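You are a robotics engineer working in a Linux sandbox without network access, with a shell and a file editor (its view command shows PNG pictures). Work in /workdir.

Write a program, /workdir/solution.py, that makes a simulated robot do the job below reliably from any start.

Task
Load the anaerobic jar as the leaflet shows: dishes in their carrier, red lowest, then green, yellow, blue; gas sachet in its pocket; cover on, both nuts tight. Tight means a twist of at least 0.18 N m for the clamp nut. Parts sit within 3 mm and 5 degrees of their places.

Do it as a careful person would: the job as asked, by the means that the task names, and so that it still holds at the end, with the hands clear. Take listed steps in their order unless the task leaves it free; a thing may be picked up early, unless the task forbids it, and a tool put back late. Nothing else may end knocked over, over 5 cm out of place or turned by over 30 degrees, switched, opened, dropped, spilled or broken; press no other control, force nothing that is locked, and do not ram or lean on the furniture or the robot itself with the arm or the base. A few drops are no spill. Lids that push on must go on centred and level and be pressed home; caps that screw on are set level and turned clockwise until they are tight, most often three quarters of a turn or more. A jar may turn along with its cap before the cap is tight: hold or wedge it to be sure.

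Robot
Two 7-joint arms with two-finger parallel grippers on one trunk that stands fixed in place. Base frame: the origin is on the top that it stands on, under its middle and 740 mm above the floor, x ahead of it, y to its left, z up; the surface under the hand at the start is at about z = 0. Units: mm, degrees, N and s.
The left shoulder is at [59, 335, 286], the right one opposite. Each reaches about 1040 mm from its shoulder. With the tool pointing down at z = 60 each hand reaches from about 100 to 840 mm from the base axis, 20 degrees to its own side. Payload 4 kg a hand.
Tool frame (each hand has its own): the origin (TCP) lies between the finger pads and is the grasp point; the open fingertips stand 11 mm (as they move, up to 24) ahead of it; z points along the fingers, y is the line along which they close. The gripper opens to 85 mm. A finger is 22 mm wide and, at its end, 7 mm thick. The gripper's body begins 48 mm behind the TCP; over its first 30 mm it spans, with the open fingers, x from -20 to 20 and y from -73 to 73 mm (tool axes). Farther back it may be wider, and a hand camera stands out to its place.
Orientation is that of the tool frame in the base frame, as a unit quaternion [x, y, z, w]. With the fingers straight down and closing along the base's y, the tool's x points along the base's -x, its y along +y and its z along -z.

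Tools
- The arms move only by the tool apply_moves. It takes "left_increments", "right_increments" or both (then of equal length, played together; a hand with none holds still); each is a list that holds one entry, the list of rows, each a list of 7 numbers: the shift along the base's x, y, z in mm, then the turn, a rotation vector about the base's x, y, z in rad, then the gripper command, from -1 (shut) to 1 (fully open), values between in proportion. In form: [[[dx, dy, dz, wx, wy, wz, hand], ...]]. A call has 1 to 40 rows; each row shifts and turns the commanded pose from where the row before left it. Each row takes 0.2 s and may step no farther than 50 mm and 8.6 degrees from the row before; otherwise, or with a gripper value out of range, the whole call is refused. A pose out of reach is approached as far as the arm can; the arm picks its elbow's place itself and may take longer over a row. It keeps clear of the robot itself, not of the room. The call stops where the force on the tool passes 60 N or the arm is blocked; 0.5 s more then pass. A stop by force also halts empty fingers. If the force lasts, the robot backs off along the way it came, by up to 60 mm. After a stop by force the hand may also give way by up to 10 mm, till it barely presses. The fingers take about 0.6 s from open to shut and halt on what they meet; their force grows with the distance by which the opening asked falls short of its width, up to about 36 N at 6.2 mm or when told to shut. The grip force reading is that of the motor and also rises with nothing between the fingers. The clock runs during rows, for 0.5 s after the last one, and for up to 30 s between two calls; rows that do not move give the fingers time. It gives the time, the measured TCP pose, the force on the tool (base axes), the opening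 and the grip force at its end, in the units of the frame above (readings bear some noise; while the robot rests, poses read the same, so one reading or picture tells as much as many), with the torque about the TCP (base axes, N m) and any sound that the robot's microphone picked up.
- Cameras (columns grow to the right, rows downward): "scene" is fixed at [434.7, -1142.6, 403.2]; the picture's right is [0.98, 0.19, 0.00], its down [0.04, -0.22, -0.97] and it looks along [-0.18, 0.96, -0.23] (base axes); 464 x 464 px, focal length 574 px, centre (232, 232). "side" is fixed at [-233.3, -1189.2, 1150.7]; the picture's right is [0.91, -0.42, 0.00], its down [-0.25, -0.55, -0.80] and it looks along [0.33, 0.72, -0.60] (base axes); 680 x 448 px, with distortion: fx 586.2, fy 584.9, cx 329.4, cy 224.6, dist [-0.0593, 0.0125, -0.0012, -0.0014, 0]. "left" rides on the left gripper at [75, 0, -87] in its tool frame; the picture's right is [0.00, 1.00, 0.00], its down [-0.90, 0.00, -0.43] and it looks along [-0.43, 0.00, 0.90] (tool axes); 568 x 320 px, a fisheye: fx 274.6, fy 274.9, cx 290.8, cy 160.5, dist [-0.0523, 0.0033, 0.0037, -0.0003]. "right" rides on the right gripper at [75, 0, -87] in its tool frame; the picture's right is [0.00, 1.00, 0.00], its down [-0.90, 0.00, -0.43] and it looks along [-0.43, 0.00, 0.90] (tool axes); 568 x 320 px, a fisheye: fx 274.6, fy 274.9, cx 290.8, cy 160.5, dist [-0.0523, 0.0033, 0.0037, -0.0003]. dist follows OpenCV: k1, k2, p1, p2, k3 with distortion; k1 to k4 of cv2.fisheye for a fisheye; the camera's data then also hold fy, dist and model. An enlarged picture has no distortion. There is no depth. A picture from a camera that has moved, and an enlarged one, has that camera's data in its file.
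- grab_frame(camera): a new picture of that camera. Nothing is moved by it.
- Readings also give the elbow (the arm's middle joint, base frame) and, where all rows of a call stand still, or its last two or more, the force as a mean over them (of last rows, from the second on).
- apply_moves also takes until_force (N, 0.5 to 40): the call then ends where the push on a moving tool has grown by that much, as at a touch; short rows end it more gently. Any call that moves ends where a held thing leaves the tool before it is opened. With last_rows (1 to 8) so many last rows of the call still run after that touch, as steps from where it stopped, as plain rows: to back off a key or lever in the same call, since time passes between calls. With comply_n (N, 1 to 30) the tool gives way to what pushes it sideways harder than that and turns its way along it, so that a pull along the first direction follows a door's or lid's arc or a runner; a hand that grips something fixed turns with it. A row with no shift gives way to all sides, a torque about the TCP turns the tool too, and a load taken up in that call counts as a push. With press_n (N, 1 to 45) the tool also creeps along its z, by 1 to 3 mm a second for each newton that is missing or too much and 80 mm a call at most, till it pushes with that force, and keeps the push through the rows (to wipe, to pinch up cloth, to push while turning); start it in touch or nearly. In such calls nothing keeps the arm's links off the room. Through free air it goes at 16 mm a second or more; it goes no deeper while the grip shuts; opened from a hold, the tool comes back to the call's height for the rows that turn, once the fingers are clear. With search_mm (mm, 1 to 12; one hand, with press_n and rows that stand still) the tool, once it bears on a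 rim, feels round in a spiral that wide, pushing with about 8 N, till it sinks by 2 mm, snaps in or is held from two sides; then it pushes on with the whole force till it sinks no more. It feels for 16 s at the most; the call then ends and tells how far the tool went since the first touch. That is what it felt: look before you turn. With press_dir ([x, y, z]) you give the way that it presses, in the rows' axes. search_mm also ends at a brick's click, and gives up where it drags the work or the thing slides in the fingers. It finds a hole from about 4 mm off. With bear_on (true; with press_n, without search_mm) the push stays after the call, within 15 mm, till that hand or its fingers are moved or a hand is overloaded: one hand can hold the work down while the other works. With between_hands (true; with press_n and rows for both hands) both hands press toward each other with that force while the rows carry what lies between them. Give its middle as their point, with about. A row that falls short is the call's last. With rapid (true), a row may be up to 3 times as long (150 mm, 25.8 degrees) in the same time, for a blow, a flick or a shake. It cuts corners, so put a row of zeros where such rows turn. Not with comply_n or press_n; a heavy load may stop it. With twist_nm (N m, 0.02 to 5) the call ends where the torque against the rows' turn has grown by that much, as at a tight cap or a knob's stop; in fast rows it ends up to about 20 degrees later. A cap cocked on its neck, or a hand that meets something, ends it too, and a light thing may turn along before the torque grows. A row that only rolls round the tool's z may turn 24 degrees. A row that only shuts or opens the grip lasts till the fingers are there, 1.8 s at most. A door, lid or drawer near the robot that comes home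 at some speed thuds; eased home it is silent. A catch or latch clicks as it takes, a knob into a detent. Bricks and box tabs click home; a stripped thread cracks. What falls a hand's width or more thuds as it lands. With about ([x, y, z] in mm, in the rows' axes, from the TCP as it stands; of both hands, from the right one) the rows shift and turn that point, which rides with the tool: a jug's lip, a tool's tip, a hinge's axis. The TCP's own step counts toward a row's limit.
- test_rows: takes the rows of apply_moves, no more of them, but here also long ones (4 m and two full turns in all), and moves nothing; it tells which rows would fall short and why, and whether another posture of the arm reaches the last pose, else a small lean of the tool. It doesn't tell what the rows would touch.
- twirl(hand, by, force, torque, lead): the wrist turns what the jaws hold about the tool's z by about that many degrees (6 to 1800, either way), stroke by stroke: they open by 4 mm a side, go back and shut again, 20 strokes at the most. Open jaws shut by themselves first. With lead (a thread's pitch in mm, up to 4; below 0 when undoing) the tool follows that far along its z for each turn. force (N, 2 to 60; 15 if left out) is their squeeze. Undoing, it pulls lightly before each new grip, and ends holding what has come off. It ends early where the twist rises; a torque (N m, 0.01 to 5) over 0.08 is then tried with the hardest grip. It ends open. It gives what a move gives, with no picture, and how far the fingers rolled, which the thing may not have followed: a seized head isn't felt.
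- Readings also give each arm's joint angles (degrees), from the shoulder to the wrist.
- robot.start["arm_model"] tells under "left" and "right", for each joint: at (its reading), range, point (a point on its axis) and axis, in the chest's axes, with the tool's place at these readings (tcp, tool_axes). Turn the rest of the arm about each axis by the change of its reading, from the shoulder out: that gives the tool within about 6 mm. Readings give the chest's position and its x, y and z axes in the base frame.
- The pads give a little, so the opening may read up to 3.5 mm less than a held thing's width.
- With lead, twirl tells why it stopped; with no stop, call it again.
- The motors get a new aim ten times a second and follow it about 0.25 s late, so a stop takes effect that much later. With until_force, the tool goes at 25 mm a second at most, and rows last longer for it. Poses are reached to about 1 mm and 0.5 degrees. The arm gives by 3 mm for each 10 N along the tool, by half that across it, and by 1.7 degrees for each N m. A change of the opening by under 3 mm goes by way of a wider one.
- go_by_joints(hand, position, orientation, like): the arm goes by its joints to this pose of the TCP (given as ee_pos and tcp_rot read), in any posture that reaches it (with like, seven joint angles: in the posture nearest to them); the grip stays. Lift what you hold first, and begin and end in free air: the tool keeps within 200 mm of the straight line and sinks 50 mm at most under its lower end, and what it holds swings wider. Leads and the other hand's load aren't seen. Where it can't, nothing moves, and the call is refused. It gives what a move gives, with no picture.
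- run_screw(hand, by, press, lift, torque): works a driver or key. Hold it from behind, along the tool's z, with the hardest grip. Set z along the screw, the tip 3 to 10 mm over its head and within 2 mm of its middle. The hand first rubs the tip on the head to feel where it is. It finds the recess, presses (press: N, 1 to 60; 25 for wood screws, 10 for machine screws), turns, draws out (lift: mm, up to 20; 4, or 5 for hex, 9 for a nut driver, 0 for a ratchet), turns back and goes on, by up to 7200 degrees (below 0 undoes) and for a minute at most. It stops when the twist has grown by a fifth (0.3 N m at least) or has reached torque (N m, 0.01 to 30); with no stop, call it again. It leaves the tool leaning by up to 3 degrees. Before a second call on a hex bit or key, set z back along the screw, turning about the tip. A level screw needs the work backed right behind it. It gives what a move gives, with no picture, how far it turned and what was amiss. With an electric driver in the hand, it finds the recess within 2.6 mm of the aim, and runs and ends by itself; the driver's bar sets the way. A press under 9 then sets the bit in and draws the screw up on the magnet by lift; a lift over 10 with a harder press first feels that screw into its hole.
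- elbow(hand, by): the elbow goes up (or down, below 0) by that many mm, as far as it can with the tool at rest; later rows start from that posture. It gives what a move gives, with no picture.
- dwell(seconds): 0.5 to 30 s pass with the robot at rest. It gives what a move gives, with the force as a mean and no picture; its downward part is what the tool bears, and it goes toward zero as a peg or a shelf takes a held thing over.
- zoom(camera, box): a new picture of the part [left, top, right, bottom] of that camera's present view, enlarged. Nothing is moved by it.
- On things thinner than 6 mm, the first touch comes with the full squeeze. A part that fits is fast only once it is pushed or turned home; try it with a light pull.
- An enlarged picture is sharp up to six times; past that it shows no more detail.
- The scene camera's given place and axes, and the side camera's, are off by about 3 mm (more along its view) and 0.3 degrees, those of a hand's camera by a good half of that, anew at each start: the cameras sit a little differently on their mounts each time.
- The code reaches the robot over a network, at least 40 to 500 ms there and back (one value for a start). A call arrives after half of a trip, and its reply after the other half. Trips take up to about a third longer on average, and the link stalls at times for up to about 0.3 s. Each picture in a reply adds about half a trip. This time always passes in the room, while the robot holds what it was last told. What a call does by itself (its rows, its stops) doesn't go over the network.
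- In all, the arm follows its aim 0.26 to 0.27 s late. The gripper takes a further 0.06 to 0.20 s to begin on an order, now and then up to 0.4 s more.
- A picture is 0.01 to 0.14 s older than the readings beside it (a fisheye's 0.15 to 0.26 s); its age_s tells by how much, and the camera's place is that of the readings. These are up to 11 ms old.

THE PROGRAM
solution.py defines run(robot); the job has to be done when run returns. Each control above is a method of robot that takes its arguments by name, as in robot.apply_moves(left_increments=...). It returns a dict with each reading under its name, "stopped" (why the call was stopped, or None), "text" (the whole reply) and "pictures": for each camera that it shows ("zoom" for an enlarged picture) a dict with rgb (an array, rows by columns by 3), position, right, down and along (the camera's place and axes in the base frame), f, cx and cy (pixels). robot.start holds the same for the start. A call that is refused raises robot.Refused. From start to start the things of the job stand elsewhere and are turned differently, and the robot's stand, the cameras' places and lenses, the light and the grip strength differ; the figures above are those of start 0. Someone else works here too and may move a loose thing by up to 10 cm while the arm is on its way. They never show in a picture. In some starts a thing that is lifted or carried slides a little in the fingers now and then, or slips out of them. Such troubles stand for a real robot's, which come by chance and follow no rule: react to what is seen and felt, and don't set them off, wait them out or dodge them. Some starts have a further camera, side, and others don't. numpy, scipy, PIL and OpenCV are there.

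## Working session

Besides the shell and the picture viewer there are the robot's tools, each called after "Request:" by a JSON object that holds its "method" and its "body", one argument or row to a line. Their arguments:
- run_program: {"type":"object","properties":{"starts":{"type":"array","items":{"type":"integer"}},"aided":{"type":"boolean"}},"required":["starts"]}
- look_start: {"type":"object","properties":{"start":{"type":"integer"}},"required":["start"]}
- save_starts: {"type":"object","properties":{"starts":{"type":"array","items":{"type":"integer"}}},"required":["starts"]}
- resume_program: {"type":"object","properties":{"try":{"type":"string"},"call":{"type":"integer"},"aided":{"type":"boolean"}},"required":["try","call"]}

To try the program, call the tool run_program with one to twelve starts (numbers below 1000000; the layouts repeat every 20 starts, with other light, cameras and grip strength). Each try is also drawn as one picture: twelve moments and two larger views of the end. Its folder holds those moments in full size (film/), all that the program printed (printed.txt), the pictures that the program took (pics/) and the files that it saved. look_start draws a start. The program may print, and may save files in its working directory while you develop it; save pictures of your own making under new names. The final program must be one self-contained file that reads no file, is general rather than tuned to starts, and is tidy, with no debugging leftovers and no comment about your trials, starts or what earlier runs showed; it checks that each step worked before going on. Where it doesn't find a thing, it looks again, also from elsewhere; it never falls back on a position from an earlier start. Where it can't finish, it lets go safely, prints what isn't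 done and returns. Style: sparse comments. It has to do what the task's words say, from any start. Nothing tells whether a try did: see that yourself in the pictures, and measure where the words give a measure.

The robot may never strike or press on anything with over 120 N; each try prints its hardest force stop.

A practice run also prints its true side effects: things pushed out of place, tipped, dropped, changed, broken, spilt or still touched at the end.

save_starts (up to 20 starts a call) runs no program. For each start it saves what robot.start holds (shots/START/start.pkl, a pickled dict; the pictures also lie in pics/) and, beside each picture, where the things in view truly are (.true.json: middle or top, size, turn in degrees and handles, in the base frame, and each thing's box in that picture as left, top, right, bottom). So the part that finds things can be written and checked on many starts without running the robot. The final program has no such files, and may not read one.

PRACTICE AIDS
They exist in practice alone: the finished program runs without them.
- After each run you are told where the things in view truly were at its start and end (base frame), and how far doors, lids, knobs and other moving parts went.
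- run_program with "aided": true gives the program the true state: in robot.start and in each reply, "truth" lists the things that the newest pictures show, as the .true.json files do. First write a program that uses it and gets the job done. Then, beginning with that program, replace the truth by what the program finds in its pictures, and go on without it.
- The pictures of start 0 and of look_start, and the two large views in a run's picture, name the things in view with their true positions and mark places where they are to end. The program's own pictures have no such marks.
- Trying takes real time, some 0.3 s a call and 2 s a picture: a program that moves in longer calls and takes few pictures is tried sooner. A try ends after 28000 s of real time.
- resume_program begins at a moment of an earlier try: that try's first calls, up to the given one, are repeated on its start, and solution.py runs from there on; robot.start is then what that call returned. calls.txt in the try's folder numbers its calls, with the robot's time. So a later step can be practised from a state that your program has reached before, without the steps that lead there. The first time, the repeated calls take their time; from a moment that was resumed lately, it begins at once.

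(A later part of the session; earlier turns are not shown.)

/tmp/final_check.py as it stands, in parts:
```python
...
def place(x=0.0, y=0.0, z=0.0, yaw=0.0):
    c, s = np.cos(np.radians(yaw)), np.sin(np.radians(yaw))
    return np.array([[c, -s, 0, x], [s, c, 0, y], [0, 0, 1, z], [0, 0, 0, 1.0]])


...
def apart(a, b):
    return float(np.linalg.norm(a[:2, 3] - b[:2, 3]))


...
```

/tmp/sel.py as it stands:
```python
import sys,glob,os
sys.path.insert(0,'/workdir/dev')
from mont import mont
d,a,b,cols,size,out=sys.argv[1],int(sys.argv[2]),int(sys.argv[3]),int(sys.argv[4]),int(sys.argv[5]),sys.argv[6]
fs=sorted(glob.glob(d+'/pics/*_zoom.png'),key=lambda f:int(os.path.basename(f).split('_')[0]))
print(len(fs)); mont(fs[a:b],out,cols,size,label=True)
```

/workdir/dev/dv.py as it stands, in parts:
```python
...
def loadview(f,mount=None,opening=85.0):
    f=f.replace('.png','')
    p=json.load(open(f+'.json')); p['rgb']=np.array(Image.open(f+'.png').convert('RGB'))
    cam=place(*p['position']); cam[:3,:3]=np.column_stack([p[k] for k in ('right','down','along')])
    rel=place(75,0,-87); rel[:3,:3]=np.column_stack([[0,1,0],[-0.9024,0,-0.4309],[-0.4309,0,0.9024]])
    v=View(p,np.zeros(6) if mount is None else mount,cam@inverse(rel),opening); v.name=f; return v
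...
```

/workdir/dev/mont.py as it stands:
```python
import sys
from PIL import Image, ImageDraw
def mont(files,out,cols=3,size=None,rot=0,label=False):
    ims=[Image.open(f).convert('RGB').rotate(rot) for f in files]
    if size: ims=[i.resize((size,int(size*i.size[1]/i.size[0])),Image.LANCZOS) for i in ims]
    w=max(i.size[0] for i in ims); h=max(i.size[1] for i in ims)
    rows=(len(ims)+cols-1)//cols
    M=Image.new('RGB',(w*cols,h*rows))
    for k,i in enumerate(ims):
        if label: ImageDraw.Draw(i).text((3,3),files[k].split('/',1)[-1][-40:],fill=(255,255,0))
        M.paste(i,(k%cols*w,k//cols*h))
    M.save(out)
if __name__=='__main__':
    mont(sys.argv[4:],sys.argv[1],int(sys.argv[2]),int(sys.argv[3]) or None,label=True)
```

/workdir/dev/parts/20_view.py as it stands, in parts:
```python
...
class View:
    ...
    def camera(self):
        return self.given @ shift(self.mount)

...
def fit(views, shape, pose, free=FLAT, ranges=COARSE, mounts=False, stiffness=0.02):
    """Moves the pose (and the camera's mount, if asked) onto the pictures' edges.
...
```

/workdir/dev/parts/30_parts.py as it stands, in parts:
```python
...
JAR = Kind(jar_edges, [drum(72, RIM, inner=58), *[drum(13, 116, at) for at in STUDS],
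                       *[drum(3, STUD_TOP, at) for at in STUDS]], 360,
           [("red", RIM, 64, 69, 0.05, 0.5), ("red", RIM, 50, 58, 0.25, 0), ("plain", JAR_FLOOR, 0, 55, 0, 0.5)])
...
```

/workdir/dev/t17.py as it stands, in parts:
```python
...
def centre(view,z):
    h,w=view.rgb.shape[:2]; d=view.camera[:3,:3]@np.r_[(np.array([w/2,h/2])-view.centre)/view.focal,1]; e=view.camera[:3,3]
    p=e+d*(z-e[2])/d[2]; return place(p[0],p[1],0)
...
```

View /tmp/m.png

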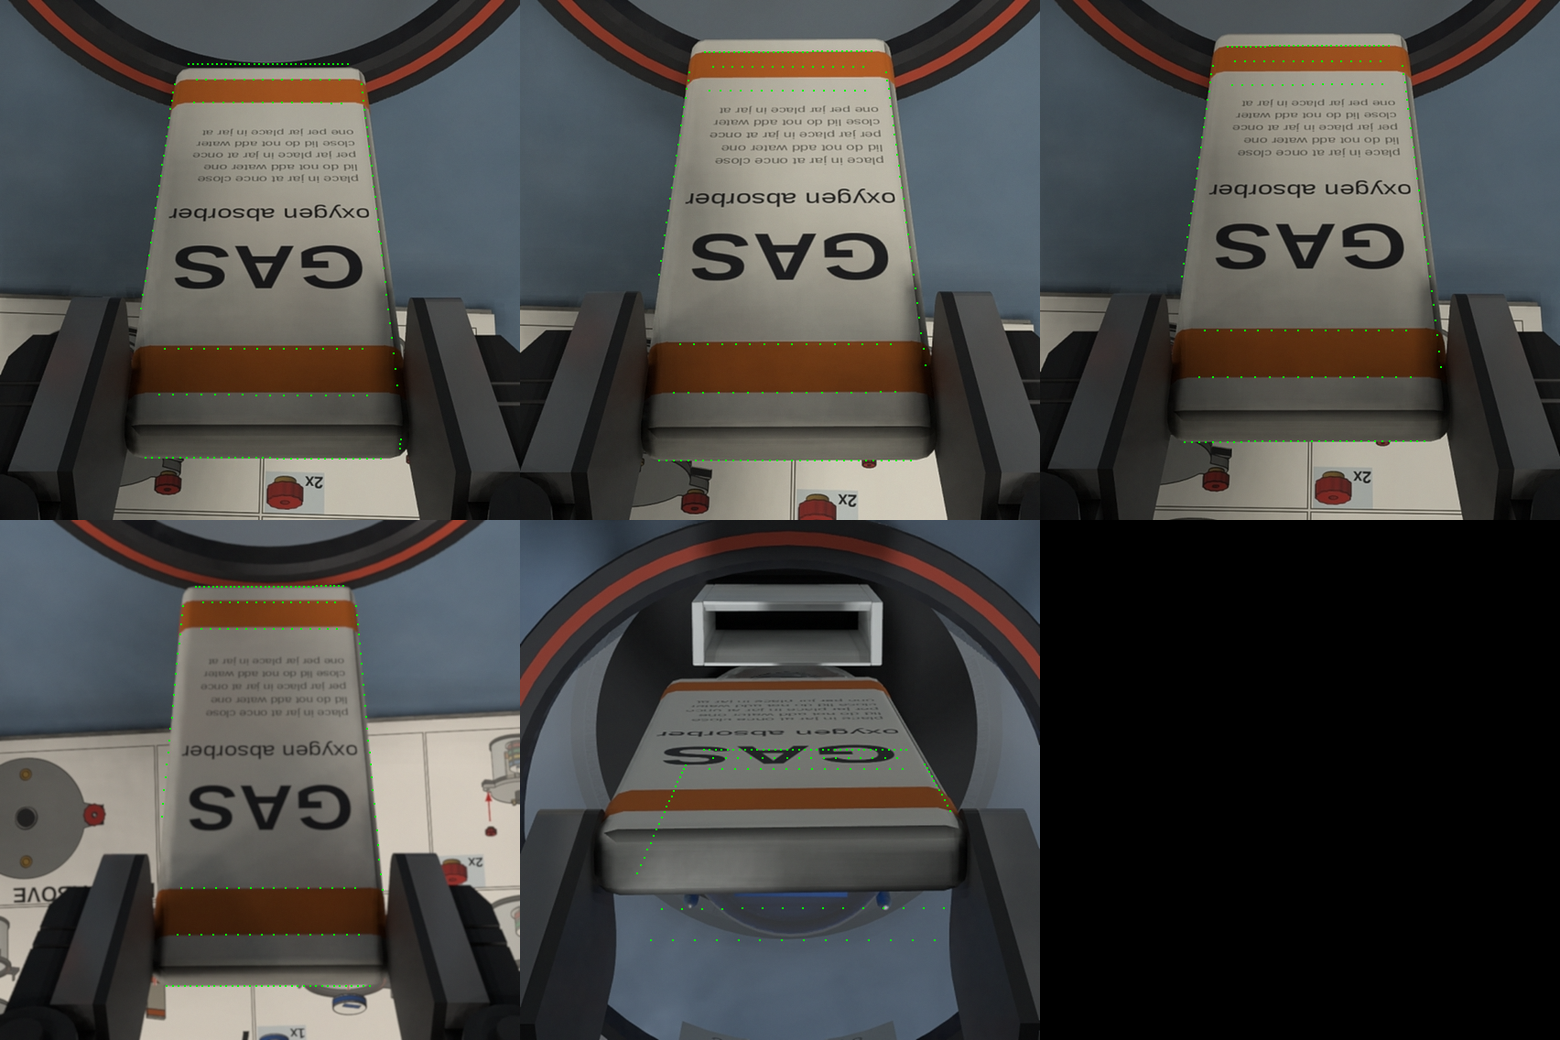

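```bash
cd /workdir/dev; sed -n '/^def trace/,$p' parts/20_view.py; cat > t21.py <<'E'
from t17 import *
def zooms(d): return sorted([int(f[:-9]) for f in os.listdir(f'../runs/{d}/pics') if f.endswith('_zoom.png')])
def mounts(d,jar):
    vs=[loadview(f'../runs/{d}/pics/{p:03d}_zoom') for p in zooms(d)[8:22]]; good=[]
    for v in vs:
        c=centre(v,69)
        if apart(c,jar)<25 and v.camera[2,3]>290: good.append(v)
    out=[]
    for g in (good[:3],good[3:6]):
        m=np.zeros(6)
        for v in g: v.mount=m
        pose,share=fit(g,JAR.edges,jar,ranges=(5,4,3,2,1.5,0.8,0.6),mounts=True); out.append(m); print(d,[v.name[-8:-5] for v in g],m,round(share,2))
    return out
if __name__=='__main__':
    M={d:mounts(d,place(x,y,0,a)) for d,(x,y,a) in {'046_start111':(331,-30,-88),'046_start107':(360,50,-90),'046_start109':(459,85,-95)}.items()}
    pickle.dump(M,open('/tmp/M.pkl','wb'))
E
python3 t21.py; python3 /tmp/sel.py ../runs/046_start109 34 66 8 200 /tmp/m.png
```

```text
def trace(view, shape, pose, within):
    """Looks across each edge, within so many mm, for where the picture has it."""
    edges, pixels, normals, scale = drawn(view, shape, pose)
    if len(edges) < 8:
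        raise Trouble("too little of the part is in view")
    span = np.maximum(within * scale, 2.0)
    along = np.linspace(-1, 1, 41)
    probes = pixels[:, None] + (span[:, None] * along)[..., None] * normals[:, None]
    gap = np.maximum(1.0, span / 16)[:, None, None] * normals[:, None]
    image = cv2.GaussianBlur(view.rgb, (0, 0), 0.8)
    inner, outer = view.sample(probes - gap, image), view.sample(probes + gap, image)
    level = (inner + outer).mean((1, 2), keepdims=True) / 2 + 25
    step, expected = (outer - inner) / level, edges[:, None, 9:]
    response = np.where(expected.any(-1), np.sum(step * expected, -1), np.linalg.norm(step, axis=-1) / np.sqrt(3))
    peaks = response * (response >= ndimage.maximum_filter1d(response, 3, axis=1))
    best = 1 + np.argmax((np.sqrt(np.maximum(peaks, 0)) * (1 - 0.6 * along ** 2))[:, 1:-1], axis=1)
    before, here, after = (response[np.arange(len(best)), best + k] for k in (-1, 0, 1))
    fine = np.clip((before - after) / (2 * np.minimum(before - 2 * here + after, -1e-9)), -0.5, 0.5)
    found = pixels + ((along[best] + fine / 20) * span)[:, None] * normals
    return edges[:, :3], found, normals / scale[:, None], ramp(here, 0.012, 0.06) * (here >= np.maximum(before, after))


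FLAT, LEVEL, FREE = (0, 1, 5), (0, 1, 2, 5), (0, 1, 2, 3, 4, 5)
COARSE, FINE = (3.0, 1.5, 0.8, 0.6), (0.8, 0.5, 0.4)


def fit(views, shape, pose, free=FLAT, ranges=COARSE, mounts=False, stiffness=0.02):
    """Moves the pose (and the camera's mount, if asked) onto the pictures' edges.

    Returns the pose and the share of the shape's edges that were found in their place.
    """
    free = list(free)
    for within in ranges:
        traces = [trace(view, shape, pose, within) for view in views]

        def moved(values):
            change = np.zeros(6)
            change[free] = values[:len(free)]
            return pose @ shift(change)

        def misses(values):
            mount, trial = values[len(free):] if mounts else None, moved(values)
            return np.concatenate([np.sum((view.project(carry(trial, points), mount) - found) * normals, axis=1)
                                   for view, (points, found, normals, _) in zip(views, traces)])

        strength = np.concatenate([entry[3] for entry in traces])
        values = np.r_[np.zeros(len(free)), views[0].mount if mounts else []]
        prior = np.r_[np.full(len(free), stiffness), [0.3, 0.3, 0.3, 3, 3, 3] if mounts else []]
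        slopes = np.column_stack([(misses(values + 0.01 * step) - misses(values)) / 0.01 for step in np.eye(len(values))])
        for width in within * np.array([1.0, 0.5, 0.3, 0.25, 0.25]):
            miss = misses(values)
            weighted = slopes.T * (strength / (1 + (miss / width) ** 2) ** 2)
            values = values - np.linalg.solve(weighted @ slopes + np.diag(prior ** 2), weighted @ miss + prior ** 2 * values)
        share = float(np.mean(strength * (np.abs(misses(values)) < 0.45)))
        pose = moved(values)
        if mounts:
            views[0].mount[:] = values[len(free):]
    return pose, share


def search(view, shape, pose, radius, yaws, step):
    """The best few places for the shape within a radius of the pose, the best first."""
    offsets = box_points((-radius, -radius, 0), (radius, radius, 0), step)
    offsets = offsets[np.linalg.norm(offsets, axis=1) <= radius + 0.1]
    per_mm = view.focal[0] / np.linalg.norm(pose[:3, 3] - view.camera[:3, 3])
    image = cv2.GaussianBlur(view.rgb, (0, 0), max(0.7, 0.3 * step * per_mm))
    found = []
    for yaw in yaws:
        trial = pose @ place(yaw=yaw)
        edges, _, normals, scale = drawn(view, shape, trial)
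        if len(edges) < 8:
            continue
        some = slice(None, None, len(edges) // 160 + 1)
        edges, gap = edges[some], (normals * np.maximum(0.6 * step * scale, 1.0)[:, None])[some]
        pixels = view.project(carry(trial, edges[:, :3]) + offsets[:, None])
        response = contrast(view.sample(pixels - gap, image), view.sample(pixels + gap, image), edges[:, 9:])
        scores = np.mean(np.tanh(response / 0.12) * view.sees(pixels - gap) * view.sees(pixels + gap), axis=1)
        found += [(scores[k], place(*offsets[k]) @ trial) for k in np.argsort(-scores)[:12]]
    best = []
    for _, trial in sorted(found, key=lambda entry: -entry[0]):
        if all(apart(trial, other) > 1.6 * step or abs(wrap(yaw_of(trial) - yaw_of(other))) > 12 for other in best):
            best.append(trial)
    return best[:3]


046_start111 ['129', '133', '138'] [ 1.12 -0.06 -3.27  0.17 -0.07 -0.05] 0.96
046_start111 ['154', '159', '162'] [-0.02  0.84  0.77  0.17  0.06 -0.12] 0.91
046_start107 ['121', '127', '131'] [ 1.14  1.93  2.94  0.1  -0.03  0.05] 0.91
046_start107 ['146', '150', '154'] [-1.82  1.2  -0.82  0.23  0.01  0.16] 0.9
046_start109 ['118', '123', '128'] [-0.57  0.35  0.26  0.22  0.    0.01] 0.96
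046_start109 ['146', '150', '155'] [-0.08 -0.16 -2.04  0.03 -0.06 -0.02] 0.95
68
```

View /tmp/m.png

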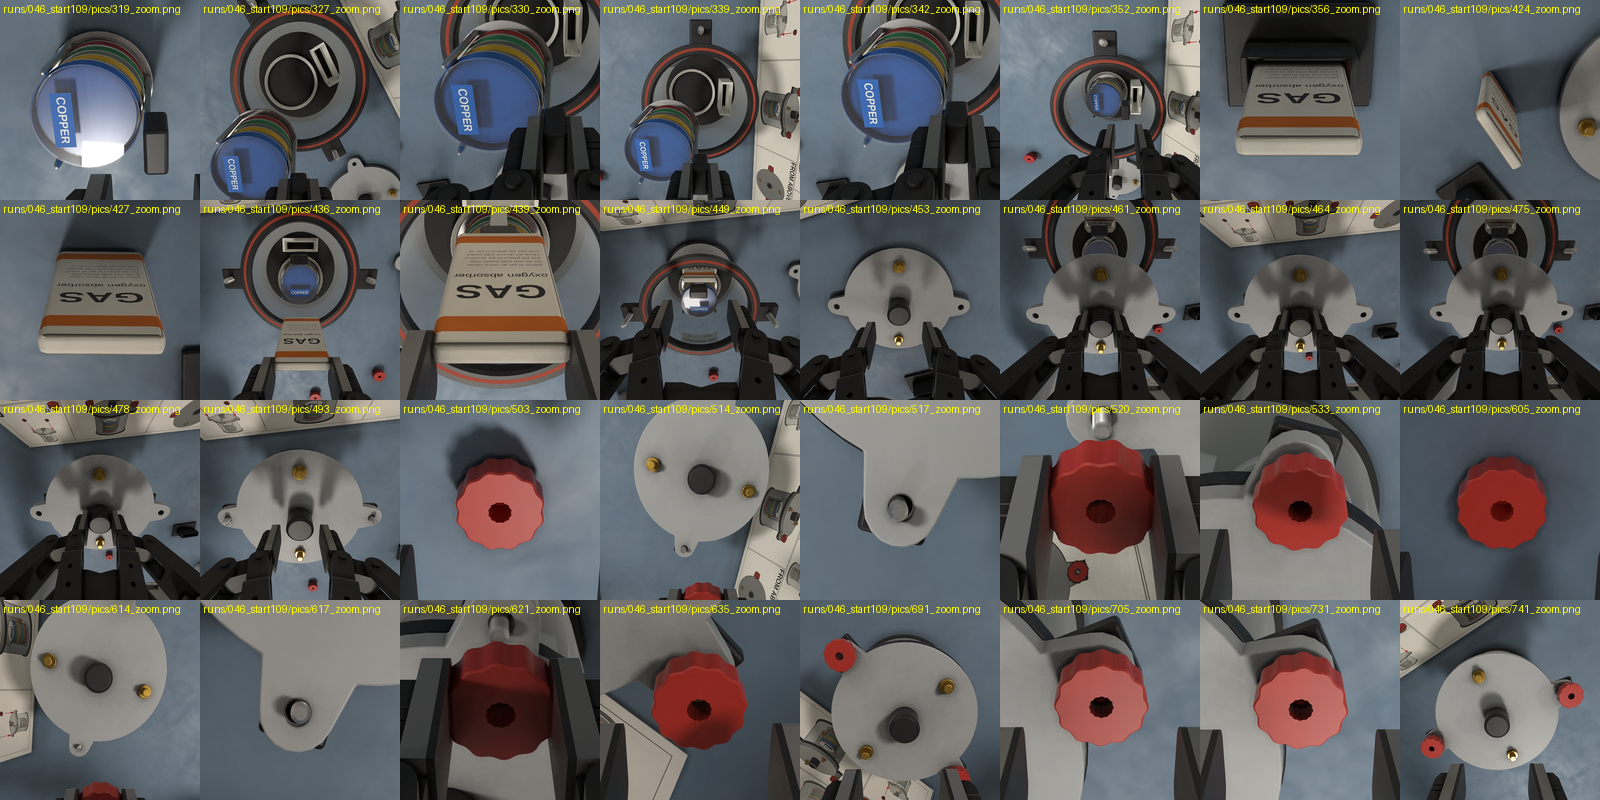

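```bash
cd /workdir/dev; ls; ls parts; wc -l parts/*; grep -n "def measure_hold" -A60 parts/70_job.py
```

```text
aslant_test.py
base0.py
build_dev.sh
build_final.py
caps.py
chain.py
collect.py
collect2.py
devrun.py
drop_test.py
dv.py
ed.py
entry_test.py
exit_test.py
f1.py
final_v1.py
final_v2.py
flip_test.py
g1.py
g2.py
g3.py
g4.py
g5.py
geo.py
jm.sh
k1.py
k2.py
m0.pkl
mktruth.py
mock.py
mont.py
nut_test.py
nut_test2.py
p1.py
parts
s1.py
skip_dishes.py
slip_test.py
start_test.py
start_test2.py
start_test3.py
start_test4.py
t1.py
t10.py
t11.py
t12.py
t13.py
t14.py
t15.py
t16.py
t17.py
t18.py
t19.py
t2.py
t20.py
t21.py
t3.py
t4.py
t5.py
t6.py
t7.py
t8.py
t9.py
tab.py
tip_test.py
truth.json
two_test.py
10_base.py
20_view.py
30_parts.py
40_arm.py
45_survey.py
50_plan.py
60_hands.py
70_job.py
    94 parts/10_base.py
   257 parts/20_view.py
   248 parts/30_parts.py
   226 parts/40_arm.py
    87 parts/45_survey.py
   250 parts/50_plan.py
   317 parts/60_hands.py
   498 parts/70_job.py
  1977 total
55:    def measure_hold(self, arm, part):
56-        """Notes how the part lies in the fingers; returns whether the picture showed it."""
57-        view = self.close_up(arm, part, 8)
58-        edges = functools.partial(moved_edges, self.scene.shape(part), part.offset)
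59-        starts = [shift([x, 0, z, 0, lean, 0]) for x, z, lean in
60-                  ((0, 0, 0), (0, 5, 0), (4, 2, 0), (-4, 2, 0), (0, 2, 7), (0, 2, -7), (0, 10, 0), (0, 2, 15), (0, 2, -15))]
61-        best, share = arm.pose, 0.0
62-        for start in starts:
63-            pose, found = fit([view], edges, arm.pose @ start, FREE, (4.0, 3.0, 1.5, 0.8, 0.6),
64-                              stiffness=np.array([0.2, 0.2, 0.2, 3.0, 0.3, 0.3]))
65-            if found > share + 0.03:
66-                best, share = pose, found
67-            if share > 0.85:
68-                break
69-        keep(view, part, best @ part.offset, share)  #dev
70-        change = inverse(arm.pose) @ best  #dev
71-        note("in hand", part.name, "pic", view.index, "moved", change[:3, 3], turn_between(np.eye(4), change), "share", share)  #dev
72-        if share > 0.6:
73-            part.seen_at(best @ part.offset)
74-        return share > 0.6
75-
76-    def lower(self, arm, part, goal, mouth, push):
77-        """Lets the held part down until it bears; returns its height over the goal, or None if nothing bore it."""
78-        pose = goal @ inverse(part.offset)
79-        stages = [(mouth + 8, 5, 3), (mouth + 2.5, 2, 3), (max(mouth - 6, 3), 1.5, push), (4, 4, push),
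80-                  (-6, 1, max(3, push / 2))]
81-        for height, step, force in stages:
82-            if height < arm.pose[2, 3] - pose[2, 3] - 1:
83-                stopped = arm.follow([raised(pose, height)], step=step, until_force=force)
84-                self.check_load(arm)
85-                if height == mouth + 2.5 and not stopped and part.kind in (COVER, NUT):
86-                    arm.settle(raised(pose, height))
87-                note("  lower", height, "off", arm.pose[:3, 3] - pose[:3, 3], turn_between(arm.pose, pose), arm.reading("ft_force"), arm.opening)  #dev
88-                if stopped:
89-                    return arm.pose[2, 3] - pose[2, 3]
90-        return None
91-
92-    def let_go(self, arm, part, holder):
93-        arm.set_opening(part.grip.width + 9)
94-        part.pass_to(holder)
95-        self.go(arm, [raised(arm.pose, 20)], step=8, until_force=6)
96-
97-    def set_down(self, arm, part, spot):
98-        self.travel(arm, raised(spot @ inverse(part.offset), 40))
99-        self.measure_hold(arm, part)
100-        left = self.lower(arm, part, spot, 0, 3)
101-        early = left is not None and left > 5
102-        if early and part.failures < 4:
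103-            part.failures += 2
104-            self.barred.append((arm, spot @ part.grip.pose))
105-            raise Trouble(f"something is in the way of the {part.name}")
106-        self.let_go(arm, part, None)
107-        part.offset, part.lost = spot, early
108-
109-    def put_aside(self, arm, part):
110-        """Sets the held part back on the bench."""
111-        move = Planner(self.scene, part, None, self.barred).by_way_of(lambda spot: 1.0, [Move(1.0, arm, part.grip)])
112-        if not move.arm:
113-            raise Cramped(f"there is no room for the {part.name}")
114-        self.set_down(arm, part, move.goal)
115-
```

```bash
cd /workdir/dev; grep -n "def inspect" -A45 parts/70_job.py; grep -n "def search" -A45 parts/*.py; cat t20.py
```

```text
224:    def inspect(self, arm, berth):
225-        """Checks by a picture that the part sits on a seat, with any dishes still right in it."""
226-        part, receiver, stack = berth.part, berth.receiver, self.scene.riders(berth.part)
227-        view, turned = self.close_up(arm, receiver, 6), 180 if part in self.scene.dishes else 10
228-        if not (self.match(view, receiver, 4, 3) and self.match(view, part, 4, turned)):
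229-            view = self.find(receiver, spread=8, turned=6)
230-            if not (self.match(view, part, 6, turned) or self.look_for(part, spread=6)):
231-                self.write_off(part)
232-                raise Trouble(f"the {part.name} is not to be seen in its place")
233-        part.seated = berth.is_met() and all(self.scene.berths[dish].is_met()
234-                                             for dish in stack[-1:] if self.match(view, dish, 4, 30))
235-        if not part.seated:
236-            for dish in stack:
237-                dish.seated = False
238-            raise Trouble(f"the {part.name} does not sit right")
239-
240-    # Nuts
241-
242-    def stroke(self, arm, axis):
243-        """The yaw at which a clockwise stroke round the axis begins, and the stroke's length."""
244-        middle = tool(*axis, NUT_SEAT + NUT_GRIP, -arm.roll(tool(*axis, NUT_SEAT + NUT_GRIP, 0)))
245-        obstacles = self.scene.obstacles(arm, self.scene.jar)
246-        rolls = np.arange(120, -121, -30)
247-        free = [rate(arm, middle @ place(yaw=-roll), NUT_OPENING, obstacles) > 0 for roll in rolls]
248-        runs = [[roll for roll, _ in run] for good, run in itertools.groupby(zip(rolls, free), lambda pair: pair[1]) if good]
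249-        run = max(runs, key=len, default=[])
250-        if len(run) < 3:
251-            raise Cramped("the hand has no room to turn the nut")
252-        return yaw_of(middle) + run[0], float(run[0] - run[-1])
253-
254-    def press_on(self, arm, nut):
255-        """Presses the held nut, giving way sideways, down to where the thread begins; turned higher up, it jumps off."""
256-        for _ in range(3):
257-            if nut.pose[2, 3] > NUT_SEAT + THREAD_TOP:
258-                arm.play(arm.still(5), press_n=4, press_dir=[0, 0, -1], comply_n=1)
259-                note("  press", nut.pose, arm.reading("ft_force"))  #dev
260-                self.check_load(arm)
261-        return NUT_SEAT + 4 < nut.pose[2, 3] <= NUT_SEAT + THREAD_TOP
262-
263-    def start_nut(self, arm, berth):
264-        """Sets the held nut on its stud and turns it until the thread holds it."""
265-        nut = berth.part
266-        stud = Part("stud", STUD)
267-        stud.holder, stud.offset = berth.receiver, self.aim(arm, berth)[0]
268-        self.find(stud, [arm], spread=2.5, turned=0, free=FLAT[:2], sides=2)
269-        goal = stud.pose
parts/20_view.py:233:def search(view, shape, pose, radius, yaws, step):
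parts/20_view.py-234-    """The best few places for the shape within a radius of the pose, the best first."""
parts/20_view.py-235-    offsets = box_points((-radius, -radius, 0), (radius, radius, 0), step)
parts/20_view.py-236-    offsets = offsets[np.linalg.norm(offsets, axis=1) <= radius + 0.1]
parts/20_view.py-237-    per_mm = view.focal[0] / np.linalg.norm(pose[:3, 3] - view.camera[:3, 3])
parts/20_view.py-238-    image = cv2.GaussianBlur(view.rgb, (0, 0), max(0.7, 0.3 * step * per_mm))
parts/20_view.py-239-    found = []
parts/20_view.py-240-    for yaw in yaws:
parts/20_view.py-241-        trial = pose @ place(yaw=yaw)
parts/20_view.py-242-        edges, _, normals, scale = drawn(view, shape, trial)
parts/20_view.py-243-        if len(edges) < 8:
parts/20_view.py-244-            continue
parts/20_view.py-245-        some = slice(None, None, len(edges) // 160 + 1)
parts/20_view.py-246-        edges, gap = edges[some], (normals * np.maximum(0.6 * step * scale, 1.0)[:, None])[some]
parts/20_view.py-247-        pixels = view.project(carry(trial, edges[:, :3]) + offsets[:, None])
parts/20_view.py-248-        response = contrast(view.sample(pixels - gap, image), view.sample(pixels + gap, image), edges[:, 9:])
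parts/20_view.py-249-        scores = np.mean(np.tanh(response / 0.12) * view.sees(pixels - gap) * view.sees(pixels + gap), axis=1)
parts/20_view.py-250-        found += [(scores[k], place(*offsets[k]) @ trial) for k in np.argsort(-scores)[:12]]
parts/20_view.py-251-    best = []
parts/20_view.py-252-    for _, trial in sorted(found, key=lambda entry: -entry[0]):
parts/20_view.py-253-        if all(apart(trial, other) > 1.6 * step or abs(wrap(yaw_of(trial) - yaw_of(other))) > 12 for other in best):
parts/20_view.py-254-            best.append(trial)
parts/20_view.py-255-    return best[:3]
parts/20_view.py-256-
parts/20_view.py-257-
--
parts/60_hands.py:278:    def search_bench(self):
parts/60_hands.py-279-        scene, chart, options = self.scene, self.survey(), {}
parts/60_hands.py-280-        for part in (part for part in scene.parts if part.holder is None):
parts/60_hands.py-281-            places = self.guesses(chart, part)
parts/60_hands.py-282-            if part is scene.stand and not scene.riders(part):
parts/60_hands.py-283-                part.offset = next((pose for pose in places if 15 < apart(pose, part.pose) < 130), part.offset)
parts/60_hands.py-284-            elif part.lost or not any(apart(pose, part.pose) < 12 for pose in places):
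parts/60_hands.py-285-                options[part] = [(None, pose) for pose in (*places, part.offset) if pose is not None], part.offset
parts/60_hands.py-286-                part.offset, part.lost = next(iter(places), part.offset), False
parts/60_hands.py-287-        scene.surroundings = chart.surroundings(scene.placed())
parts/60_hands.py-288-        for part in options:
parts/60_hands.py-289-            part.lost = True
parts/60_hands.py-290-        while options:
parts/60_hands.py-291-            here = max(self.arms, key=lambda arm: apart(arm.pose, arm.rest)).pose
parts/60_hands.py-292-            part = min(options, key=lambda part: 0 if part is scene.jar or part.offset is None else apart(part.offset, here))
parts/60_hands.py-293-            places, part.offset = options.pop(part)
parts/60_hands.py-294-            self.confirm(part, self.on_cover(chart, part) + places + scene.perches(part))
parts/60_hands.py-295-        scene.surroundings, self.charted = chart.surroundings(scene.placed()), True
parts/60_hands.py-296-
parts/60_hands.py-297-    def confirm(self, part, places):
parts/60_hands.py-298-        """Looks for a lost part at each holder and offset until it is found."""
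parts/60_hands.py-299-        scene, last = self.scene, part.offset
parts/60_hands.py-300-        arms = [arm for arm in self.arms if not scene.held_by(arm)]
parts/60_hands.py-301-        lead = part if part is scene.jar else [part, *scene.riders(part)][-1]
parts/60_hands.py-302-        for part.holder, part.offset in places:
parts/60_hands.py-303-            free = FLAT if all(arm.calibrated for arm in arms) and part.holder is None else LEVEL
parts/60_hands.py-304-            try:
parts/60_hands.py-305-                if not self.look_for(lead, arms, free=free):
parts/60_hands.py-306-                    continue
parts/60_hands.py-307-                if lead in scene.dishes and lead is not part and not self.look_for(part, arms, spread=4, turned=60):
parts/60_hands.py-308-                    continue
parts/60_hands.py-309-            except Trouble:
parts/60_hands.py-310-                continue
parts/60_hands.py-311-            for thing in (part, *scene.riders(scene.stand)):
parts/60_hands.py-312-                thing.offset[2, 3] = {None: 0.0, scene.stand: SACHET_FOOT}.get(thing.holder, thing.offset[2, 3])
parts/60_hands.py-313-            part.lost = any(other is not part and other.holder is part.holder and not other.lost
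parts/60_hands.py-314-                            and np.linalg.norm((other.pose - part.pose)[:3, 3]) < 12 for other in scene.placed())
parts/60_hands.py-315-            if not part.lost:
parts/60_hands.py-316-                return
parts/60_hands.py-317-        part.holder, part.offset = None, last
from t17 import *
def callsof(d,ps,n=12):
    pics=sorted([int(f[:-9]) for f in os.listdir(d+'/pics') if f.endswith('_zoom.png')]); calls=[l.split() for l in open(d+'/calls.txt')]
    m=dict(zip(pics,[c for c in calls if c[3]=='zoom']))
    for p in ps:
        a=int(m[p][0]); print(p,a,[(c[3][:4],round(float(c[1])-float(b[1]),1)) for b,c in zip(calls[a-1:a+n],calls[a:a+n])])
if __name__=='__main__':
  callsof('../runs/046_start111',(452,466,478)); callsof('../runs/046_start107',(379,)); callsof('../runs/038_start108',(416,))
  ims=[]
  for d,ps in (('046_start111',(434,452,466,478)),('038_start108',(416,)),('046_start107',(379,389))):
    for p in ps:
        v=loadview(f'../runs/{d}/pics/{p:03d}_zoom',opening=40); T=v.tool
        print(d,p,'tool',T[:3,3].round(1),round(yaw_of(T),1),'z axis',T[:3,2].round(2))
        if p in (452,466,478,416,379):
            for g in SACHET.grips:
                P=T@inverse(g.pose)
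                if P[2,2]>0.99:
                    fs=[fit([v],SACHET.edges,P@shift([0,y,z,0,0,0]),FREE,(4.0,3.0,1.5,0.8,0.6),stiffness=np.array([0.2]*3+[0.3,3,3])) for y in (0,4,-4) for z in (0,-5,5,-10)]
                    Q,s=max(fs,key=lambda e:e[1]); print('    pitch',g.pitch,'nominal',show(P),'fit',show(Q),round(s,2),[round(b,2) for a,b in fs]); ims.append(overlay(v,SACHET.edges,Q)); break
  grid(ims,'/tmp/m.png',3,520)
```

```bash
cd /workdir/dev; sed -n 150,232p parts/20_view.py; cat t17.py | head -30; cat t21.py; cat dv.py; grep -n "SACHET" parts/30_parts.py
```

```text
def marked(*groups):
    """Joins (edges, colour step going outward) pairs into one table."""
    return np.vstack([np.column_stack([edges, np.tile(step, (len(edges), 1))]) for edges, step in groups])


def drawn(view, shape, pose):
    """The shape's edges that the view can show: table, pixels, pixel normals and pixels per mm."""
    edges = shape(carry(inverse(pose), view.camera[:3, 3]))
    pixels, outer, ahead = (view.project(carry(pose, edges[:, :3] + step))
                            for step in (0, 0.2 * edges[:, 3:6], 0.2 * edges[:, 6:9]))
    normals = unit((ahead - pixels)[:, ::-1] * [1, -1])
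    normals *= np.sign(np.sum(normals * (outer - pixels), axis=1))[:, None]
    scale = view.focal[0] / np.linalg.norm(carry(pose, edges[:, :3]) - view.camera[:3, 3], axis=1)
    keep = view.sees(pixels + 3 * normals) & view.sees(pixels - 3 * normals)
    return edges[keep], pixels[keep], normals[keep], scale[keep]


def contrast(inner, outer, expected):
    """The colour step across an edge against the local brightness, counted only the expected way."""
    step = (outer - inner) / ((inner + outer).mean(-1, keepdims=True) / 2 + 25)
    return np.where(expected.any(-1), np.sum(step * expected, -1), np.linalg.norm(step, axis=-1) / np.sqrt(3))


def trace(view, shape, pose, within):
    """Looks across each edge, within so many mm, for where the picture has it."""
    edges, pixels, normals, scale = drawn(view, shape, pose)
    if len(edges) < 8:
        raise Trouble("too little of the part is in view")
    span = np.maximum(within * scale, 2.0)
    along = np.linspace(-1, 1, 41)
    probes = pixels[:, None] + (span[:, None] * along)[..., None] * normals[:, None]
    gap = np.maximum(1.0, span / 16)[:, None, None] * normals[:, None]
    image = cv2.GaussianBlur(view.rgb, (0, 0), 0.8)
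    inner, outer = view.sample(probes - gap, image), view.sample(probes + gap, image)
    level = (inner + outer).mean((1, 2), keepdims=True) / 2 + 25
    step, expected = (outer - inner) / level, edges[:, None, 9:]
    response = np.where(expected.any(-1), np.sum(step * expected, -1), np.linalg.norm(step, axis=-1) / np.sqrt(3))
    peaks = response * (response >= ndimage.maximum_filter1d(response, 3, axis=1))
    best = 1 + np.argmax((np.sqrt(np.maximum(peaks, 0)) * (1 - 0.6 * along ** 2))[:, 1:-1], axis=1)
    before, here, after = (response[np.arange(len(best)), best + k] for k in (-1, 0, 1))
    fine = np.clip((before - after) / (2 * np.minimum(before - 2 * here + after, -1e-9)), -0.5, 0.5)
    found = pixels + ((along[best] + fine / 20) * span)[:, None] * normals
    return edges[:, :3], found, normals / scale[:, None], ramp(here, 0.012, 0.06) * (here >= np.maximum(before, after))


FLAT, LEVEL, FREE = (0, 1, 5), (0, 1, 2, 5), (0, 1, 2, 3, 4, 5)
COARSE, FINE = (3.0, 1.5, 0.8, 0.6), (0.8, 0.5, 0.4)


def fit(views, shape, pose, free=FLAT, ranges=COARSE, mounts=False, stiffness=0.02):
    """Moves the pose (and the camera's mount, if asked) onto the pictures' edges.

    Returns the pose and the share of the shape's edges that were found in their place.
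    """
    free = list(free)
    for within in ranges:
        traces = [trace(view, shape, pose, within) for view in views]

        def moved(values):
            change = np.zeros(6)
            change[free] = values[:len(free)]
            return pose @ shift(change)

        def misses(values):
            mount, trial = values[len(free):] if mounts else None, moved(values)
            return np.concatenate([np.sum((view.project(carry(trial, points), mount) - found) * normals, axis=1)
                                   for view, (points, found, normals, _) in zip(views, traces)])

        strength = np.concatenate([entry[3] for entry in traces])
        values = np.r_[np.zeros(len(free)), views[0].mount if mounts else []]
        prior = np.r_[np.full(len(free), stiffness), [0.3, 0.3, 0.3, 3, 3, 3] if mounts else []]
        slopes = np.column_stack([(misses(values + 0.01 * step) - misses(values)) / 0.01 for step in np.eye(len(values))])
        for width in within * np.array([1.0, 0.5, 0.3, 0.25, 0.25]):
            miss = misses(values)
            weighted = slopes.T * (strength / (1 + (miss / width) ** 2) ** 2)
            values = values - np.linalg.solve(weighted @ slopes + np.diag(prior ** 2), weighted @ miss + prior ** 2 * values)
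        share = float(np.mean(strength * (np.abs(misses(values)) < 0.45)))
        pose = moved(values)
        if mounts:
            views[0].mount[:] = values[len(free):]
    return pose, share


from dv import *
import dv, time
dv.note=lambda *a:None
def best(view, kinds, guess, spread=14):
    out=[]
    for kind in kinds:
        most=min(180,kind.period/2); yaws=np.arange(-most,most+0.1,5); fits=[(guess,0.0)]
        for start in (guess,*search(view,kind.edges,guess,spread,yaws,min(2.0,kind.radius/6))):
            with contextlib.suppress(Trouble): fits.append(fit([view],kind.edges,start,FLAT,COARSE))
        out.append(max(fits,key=lambda e:e[1]))
    return out
def centre(view,z):
    h,w=view.rgb.shape[:2]; d=view.camera[:3,:3]@np.r_[(np.array([w/2,h/2])-view.centre)/view.focal,1]; e=view.camera[:3,3]
    p=e+d*(z-e[2])/d[2]; return place(p[0],p[1],0)
if __name__=='__main__':
  for r,ps,kinds in (('119',(100,105,277,350,353),[DISHES['blue']]),('112',(513,575,579,587,611),[NUT])):
    for p in ps:
        v=loadview(f'../runs/038_start{r}/pics/{p:03d}_zoom'); print(r,p,[(show(a)[[0,1,3]],round(b,2)) for a,b in best(v,kinds,centre(v,8))])
  K=[NUT,NUT_ASLANT,NUT_ON_SIDE,NUT_ON_HEAD]; ims=[]
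  for p in (685,689,693,696,759,762,765,780,783,473,574):
    v=loadview(f'../runs/038_start108/pics/{p:03d}_zoom',opening=43); o=best(v,K,centre(v,9))
    print(p,[round(b,2) for a,b in o],show(o[1][0])[[0,1,3]])
    im=overlay(v,NUT_ASLANT.edges,o[1][0]); ims.append(im)
  grid(ims,'/tmp/m.png',4,380)
from t17 import *
def zooms(d): return sorted([int(f[:-9]) for f in os.listdir(f'../runs/{d}/pics') if f.endswith('_zoom.png')])
def mounts(d,jar):
    vs=[loadview(f'../runs/{d}/pics/{p:03d}_zoom') for p in zooms(d)[8:22]]; good=[]
    for v in vs:
        c=centre(v,69)
        if apart(c,jar)<25 and v.camera[2,3]>290: good.append(v)
    out=[]
    for g in (good[:3],good[3:6]):
        m=np.zeros(6)
        for v in g: v.mount=m
        pose,share=fit(g,JAR.edges,jar,ranges=(5,4,3,2,1.5,0.8,0.6),mounts=True); out.append(m); print(d,[v.name[-8:-5] for v in g],m,round(share,2))
    return out
if __name__=='__main__':
    M={d:mounts(d,place(x,y,0,a)) for d,(x,y,a) in {'046_start111':(331,-30,-88),'046_start107':(360,50,-90),'046_start109':(459,85,-95)}.items()}
    pickle.dump(M,open('/tmp/M.pkl','wb'))
import json,glob,os,sys,pickle
from PIL import Image, ImageDraw
_here=os.path.dirname(os.path.abspath(__file__))
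for _f in sorted(glob.glob(_here+'/parts/*.py')): exec(compile(open(_f).read(),_f,'exec'))
np.set_printoptions(suppress=True,linewidth=200,precision=2)
TRUTH={int(k):v for k,v in json.load(open(_here+'/truth.json')).items()}
def loadview(f,mount=None,opening=85.0):
    f=f.replace('.png','')
    p=json.load(open(f+'.json')); p['rgb']=np.array(Image.open(f+'.png').convert('RGB'))
    cam=place(*p['position']); cam[:3,:3]=np.column_stack([p[k] for k in ('right','down','along')])
    rel=place(75,0,-87); rel[:3,:3]=np.column_stack([[0,1,0],[-0.9024,0,-0.4309],[-0.4309,0,0.9024]])
    v=View(p,np.zeros(6) if mount is None else mount,cam@inverse(rel),opening); v.name=f; return v
def overlay(view,shape,pose,up=1,col=(0,255,0)):
    im=Image.fromarray(view.rgb.astype(np.uint8)); im=im.resize((im.size[0]*up,im.size[1]*up),Image.BICUBIC); d=ImageDraw.Draw(im)
    e,px,n,s=drawn(view,shape,pose)
    for u in (px+0.5)*up-0.5: d.rectangle([u[0],u[1],u[0]+1,u[1]+1],fill=col)
    return im
def grid(ims,out,cols=3,size=None):
    if size: ims=[i.resize((size,int(size*i.size[1]/i.size[0])),Image.LANCZOS) for i in ims]
    w=max(i.size[0] for i in ims); h=max(i.size[1] for i in ims)
    M=Image.new('RGB',(w*cols,h*((len(ims)+cols-1)//cols)))
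    for k,i in enumerate(ims): M.paste(i,(k%cols*w,k//cols*h))
    M.save(out)
def show(p): return np.r_[p[:3,3],yaw_of(p),tilt_of(p)]
def ortho(view,pose,z,x0,x1,y0,y1,res,ticks=10):
    U,V=np.meshgrid(np.arange(x0,x1,res),np.arange(y1,y0,-res))
    im=Image.fromarray(view.sample(view.project(carry(pose,np.stack([U,V,np.full_like(U,z)],-1)))).clip(0,255).astype(np.uint8))
    d=ImageDraw.Draw(im)
    if ticks:
        for x in np.arange(np.ceil(x0/ticks)*ticks,x1,ticks):
            d.text(((x-x0)/res,0),str(int(x)),fill=(255,255,0))
            for y in np.arange(np.ceil(y0/ticks)*ticks,y1,ticks): d.rectangle([(x-x0)/res,(y1-y)/res,(x-x0)/res+1,(y1-y)/res+1],fill=(0,255,0))
        for y in np.arange(np.ceil(y0/ticks)*ticks,y1,ticks): d.text((0,(y1-y)/res),str(int(y)),fill=(255,255,0))
    return im
def geofit(views,make,g0,pose,free=FLAT,ranges=(2,1,0.7,0.5),mounts=()):
    # make(g) -> shape; fits the geometry dict too
    keys=list(g0); g=dict(g0); free=list(free)
    for w in ranges:
        data=[]
        for v in views:
            eye=carry(inverse(pose),v.camera[:3,3]); E=make(g)(eye)
            tagged=np.column_stack([E,np.arange(len(E))])
            pts,found,n,st=trace(v,lambda e:E,pose,w)
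            idx=[int(np.argmin(np.abs(E[:,:3]-p).sum(1))) for p in pts]
            D=[]
            for k in keys:
                for eps in (1e-4,-1e-4):
                    E2=make({**g,k:g[k]+eps})(eye)
                    if len(E2)==len(E): break
                D.append((E2[idx,:3]-E[idx,:3])/eps)
            data.append((v,pts,np.array(D).reshape(len(keys),len(pts),3),found,n,st))
        def res(x):
            c=np.zeros(6); c[free]=x[:len(free)]; P=pose@shift(c); dg=x[len(free):len(free)+len(keys)]; out=[]
            ms=x[len(free)+len(keys):].reshape(-1,6)
            for v,pts,D,found,n,st in data:
                m=next((ms[i] for i,mm in enumerate(mounts) if mm is v.mount),None)
                out.append(np.sum((v.project(carry(P,pts+np.tensordot(dg,D,1)),m)-found)*n,1)*np.sqrt(st))
            return np.concatenate(out)
        x0=np.r_[np.zeros(len(free)+len(keys)),np.ravel(mounts)]
        prior=np.r_[np.full(len(free)+len(keys),0.05),np.tile([.3,.3,.3,3,3,3],len(mounts))]
        Jm=np.column_stack([(res(x0+0.01*e)-res(x0))/0.01 for e in np.eye(len(x0))]); x=x0
        for wd in w*np.array([1,.7,.5,.3,.25,.25,.25]):
            m=res(x); Wt=Jm.T/(1+(m/wd)**2)**2
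            x=x-np.linalg.solve(Wt@Jm+np.diag(prior**2),Wt@m+prior**2*x)
        class r: pass
        r.x=x; r.fun=res(x)
        c=np.zeros(6); c[free]=r.x[:len(free)]; pose=pose@shift(c)
        for i,k in enumerate(keys): g[k]+=r.x[len(free)+i]
        for i,m in enumerate(mounts): m[:]=r.x[len(free)+len(keys):].reshape(-1,6)[i]
    print('pose',show(pose),'mad',np.median(np.abs(r.fun)).round(3),{k:round(float(v),2) for k,v in g.items()},*mounts)
    return pose,g
def shots(d): return sorted([f for f in glob.glob(d+'/pics/*.png') if not os.path.basename(f).startswith('000_')],key=lambda f:int(os.path.basename(f).split('_')[0]))
def kept(run):
    d=glob.glob(f'{_here}/../runs/{run:03d}_*')[0] if isinstance(run,int) else f'{_here}/../runs/{run}'
    out=[]
    for k in pickle.load(open(d+'/kept.pkl','rb')):
        fs=shots(d)[k['index']-1:k['index']]
        if not fs: continue
        v=loadview(fs[0],k['mount']); v.tool=k['tool']; v.clear=np.unpackbits(k['clear'])[:v.clear.size].reshape(v.clear.shape)
        k['view']=v; k['run']=os.path.basename(d); out.append(k)
    return out
DISHES={c:dish_kinds(c)[0] for c in TINTS}
def kind_of(name): return DISHES[name.split()[0]] if 'dish' in name else {'jar':JAR,'carrier':CARRIER,'sachet':SACHET,'cover':COVER,'nut':NUT}[name.split()[-1]]
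def sheet(ks,cols=5,size=320,out='../pics/m.png',edges=True):
    ims=[]
    for k in ks:
        im=overlay(k['view'],kind_of(k['name']).edges,k['pose']) if edges and k['pose'] is not None else Image.fromarray(k['view'].rgb.astype(np.uint8))
        im.thumbnail((size,size),Image.LANCZOS); ImageDraw.Draw(im).text((2,2),f"{k['run'][:3]} {k['index']} {k['name']} {k['share']:.2f}",fill=(255,255,0)); ims.append(im)
    grid(ims,out,cols)
def multifit(items,make,g0,ranges=(2,1.2,0.8,0.6,0.5)):
    # items: dicts with views, pose, free, tag ; make(g,tag)->shape
    keys=list(g0); g=dict(g0)
    for w in ranges:
        rows=[]; off=len(keys); cols=[]
        for it in items:
            cols.append(off); off+=len(it['free'])
        Js,rs,ws=[],[],[]
        for it,c0 in zip(items,cols):
            for v in it['views']:
                pose=it['pose']; eye=carry(inverse(pose),v.camera[:3,3]); E=make(g,it.get('tag'))(eye)
                pts,found,n,st=trace(v,lambda e:E,pose,w)
                idx=cKDTree(E[:,:3]).query(pts)[1]
                f=lambda P,X:np.sum((v.project(carry(P,X))-found)*n,1)
                r=f(pose,pts); J=np.zeros((len(r),off))
                for i,k in enumerate(keys):
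                    for eps in (1e-4,-1e-4):
                        E2=make({**g,k:g[k]+eps},it.get('tag'))(eye)
                        if len(E2)==len(E): break
                    J[:,i]=(f(pose,E2[idx,:3])-r)/eps
                for i,a in enumerate(it['free']):
                    c=np.zeros(6); c[a]=0.01; J[:,c0+i]=(f(pose@shift(c),pts)-r)/0.01
                Js.append(J); rs.append(r); ws.append(st)
        J,r,st=np.vstack(Js),np.concatenate(rs),np.concatenate(ws); x=np.zeros(off); prior=np.full(off,0.15)
        for wd in w*np.array([1,.7,.5,.3,.25,.25,.25]):
            m=r+J@x; Wt=J.T*(st/(1+(m/wd)**2)**2)
            x=x-np.linalg.solve(Wt@J+np.diag(prior**2),Wt@m+prior**2*x)
        for i,k in enumerate(keys): g[k]+=x[i]
        for it,c0 in zip(items,cols):
            c=np.zeros(6); c[list(it['free'])]=x[c0:c0+len(it['free'])]; it['pose']=it['pose']@shift(c)
    m=r+J@x
    print('mad',np.median(np.abs(m[st>.5])).round(3),'share',np.mean(st*(np.abs(m)<.45)).round(2),{k:round(float(v),2) for k,v in g.items()})
    return g
4:DISH_RADIUS, DISH_HEIGHT, TRAY, SACHET_FOOT, COVER_PLATE = 28.5, 15.0, 3.0, 5.0, 9.0
167:SACHET = Kind(sachet_edges, [block(20, -4, 4, 0, 95)], 180,
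170:FLAT_SACHET = Fallen(SACHET, place(-47.5, 0, 3.8) @ turn([0, 90, 0]) @ place(yaw=90), SACHET, 360,
173:SACHET_TITLE = box_points((19, -12, 8), (27, 12, 8), 1)
```

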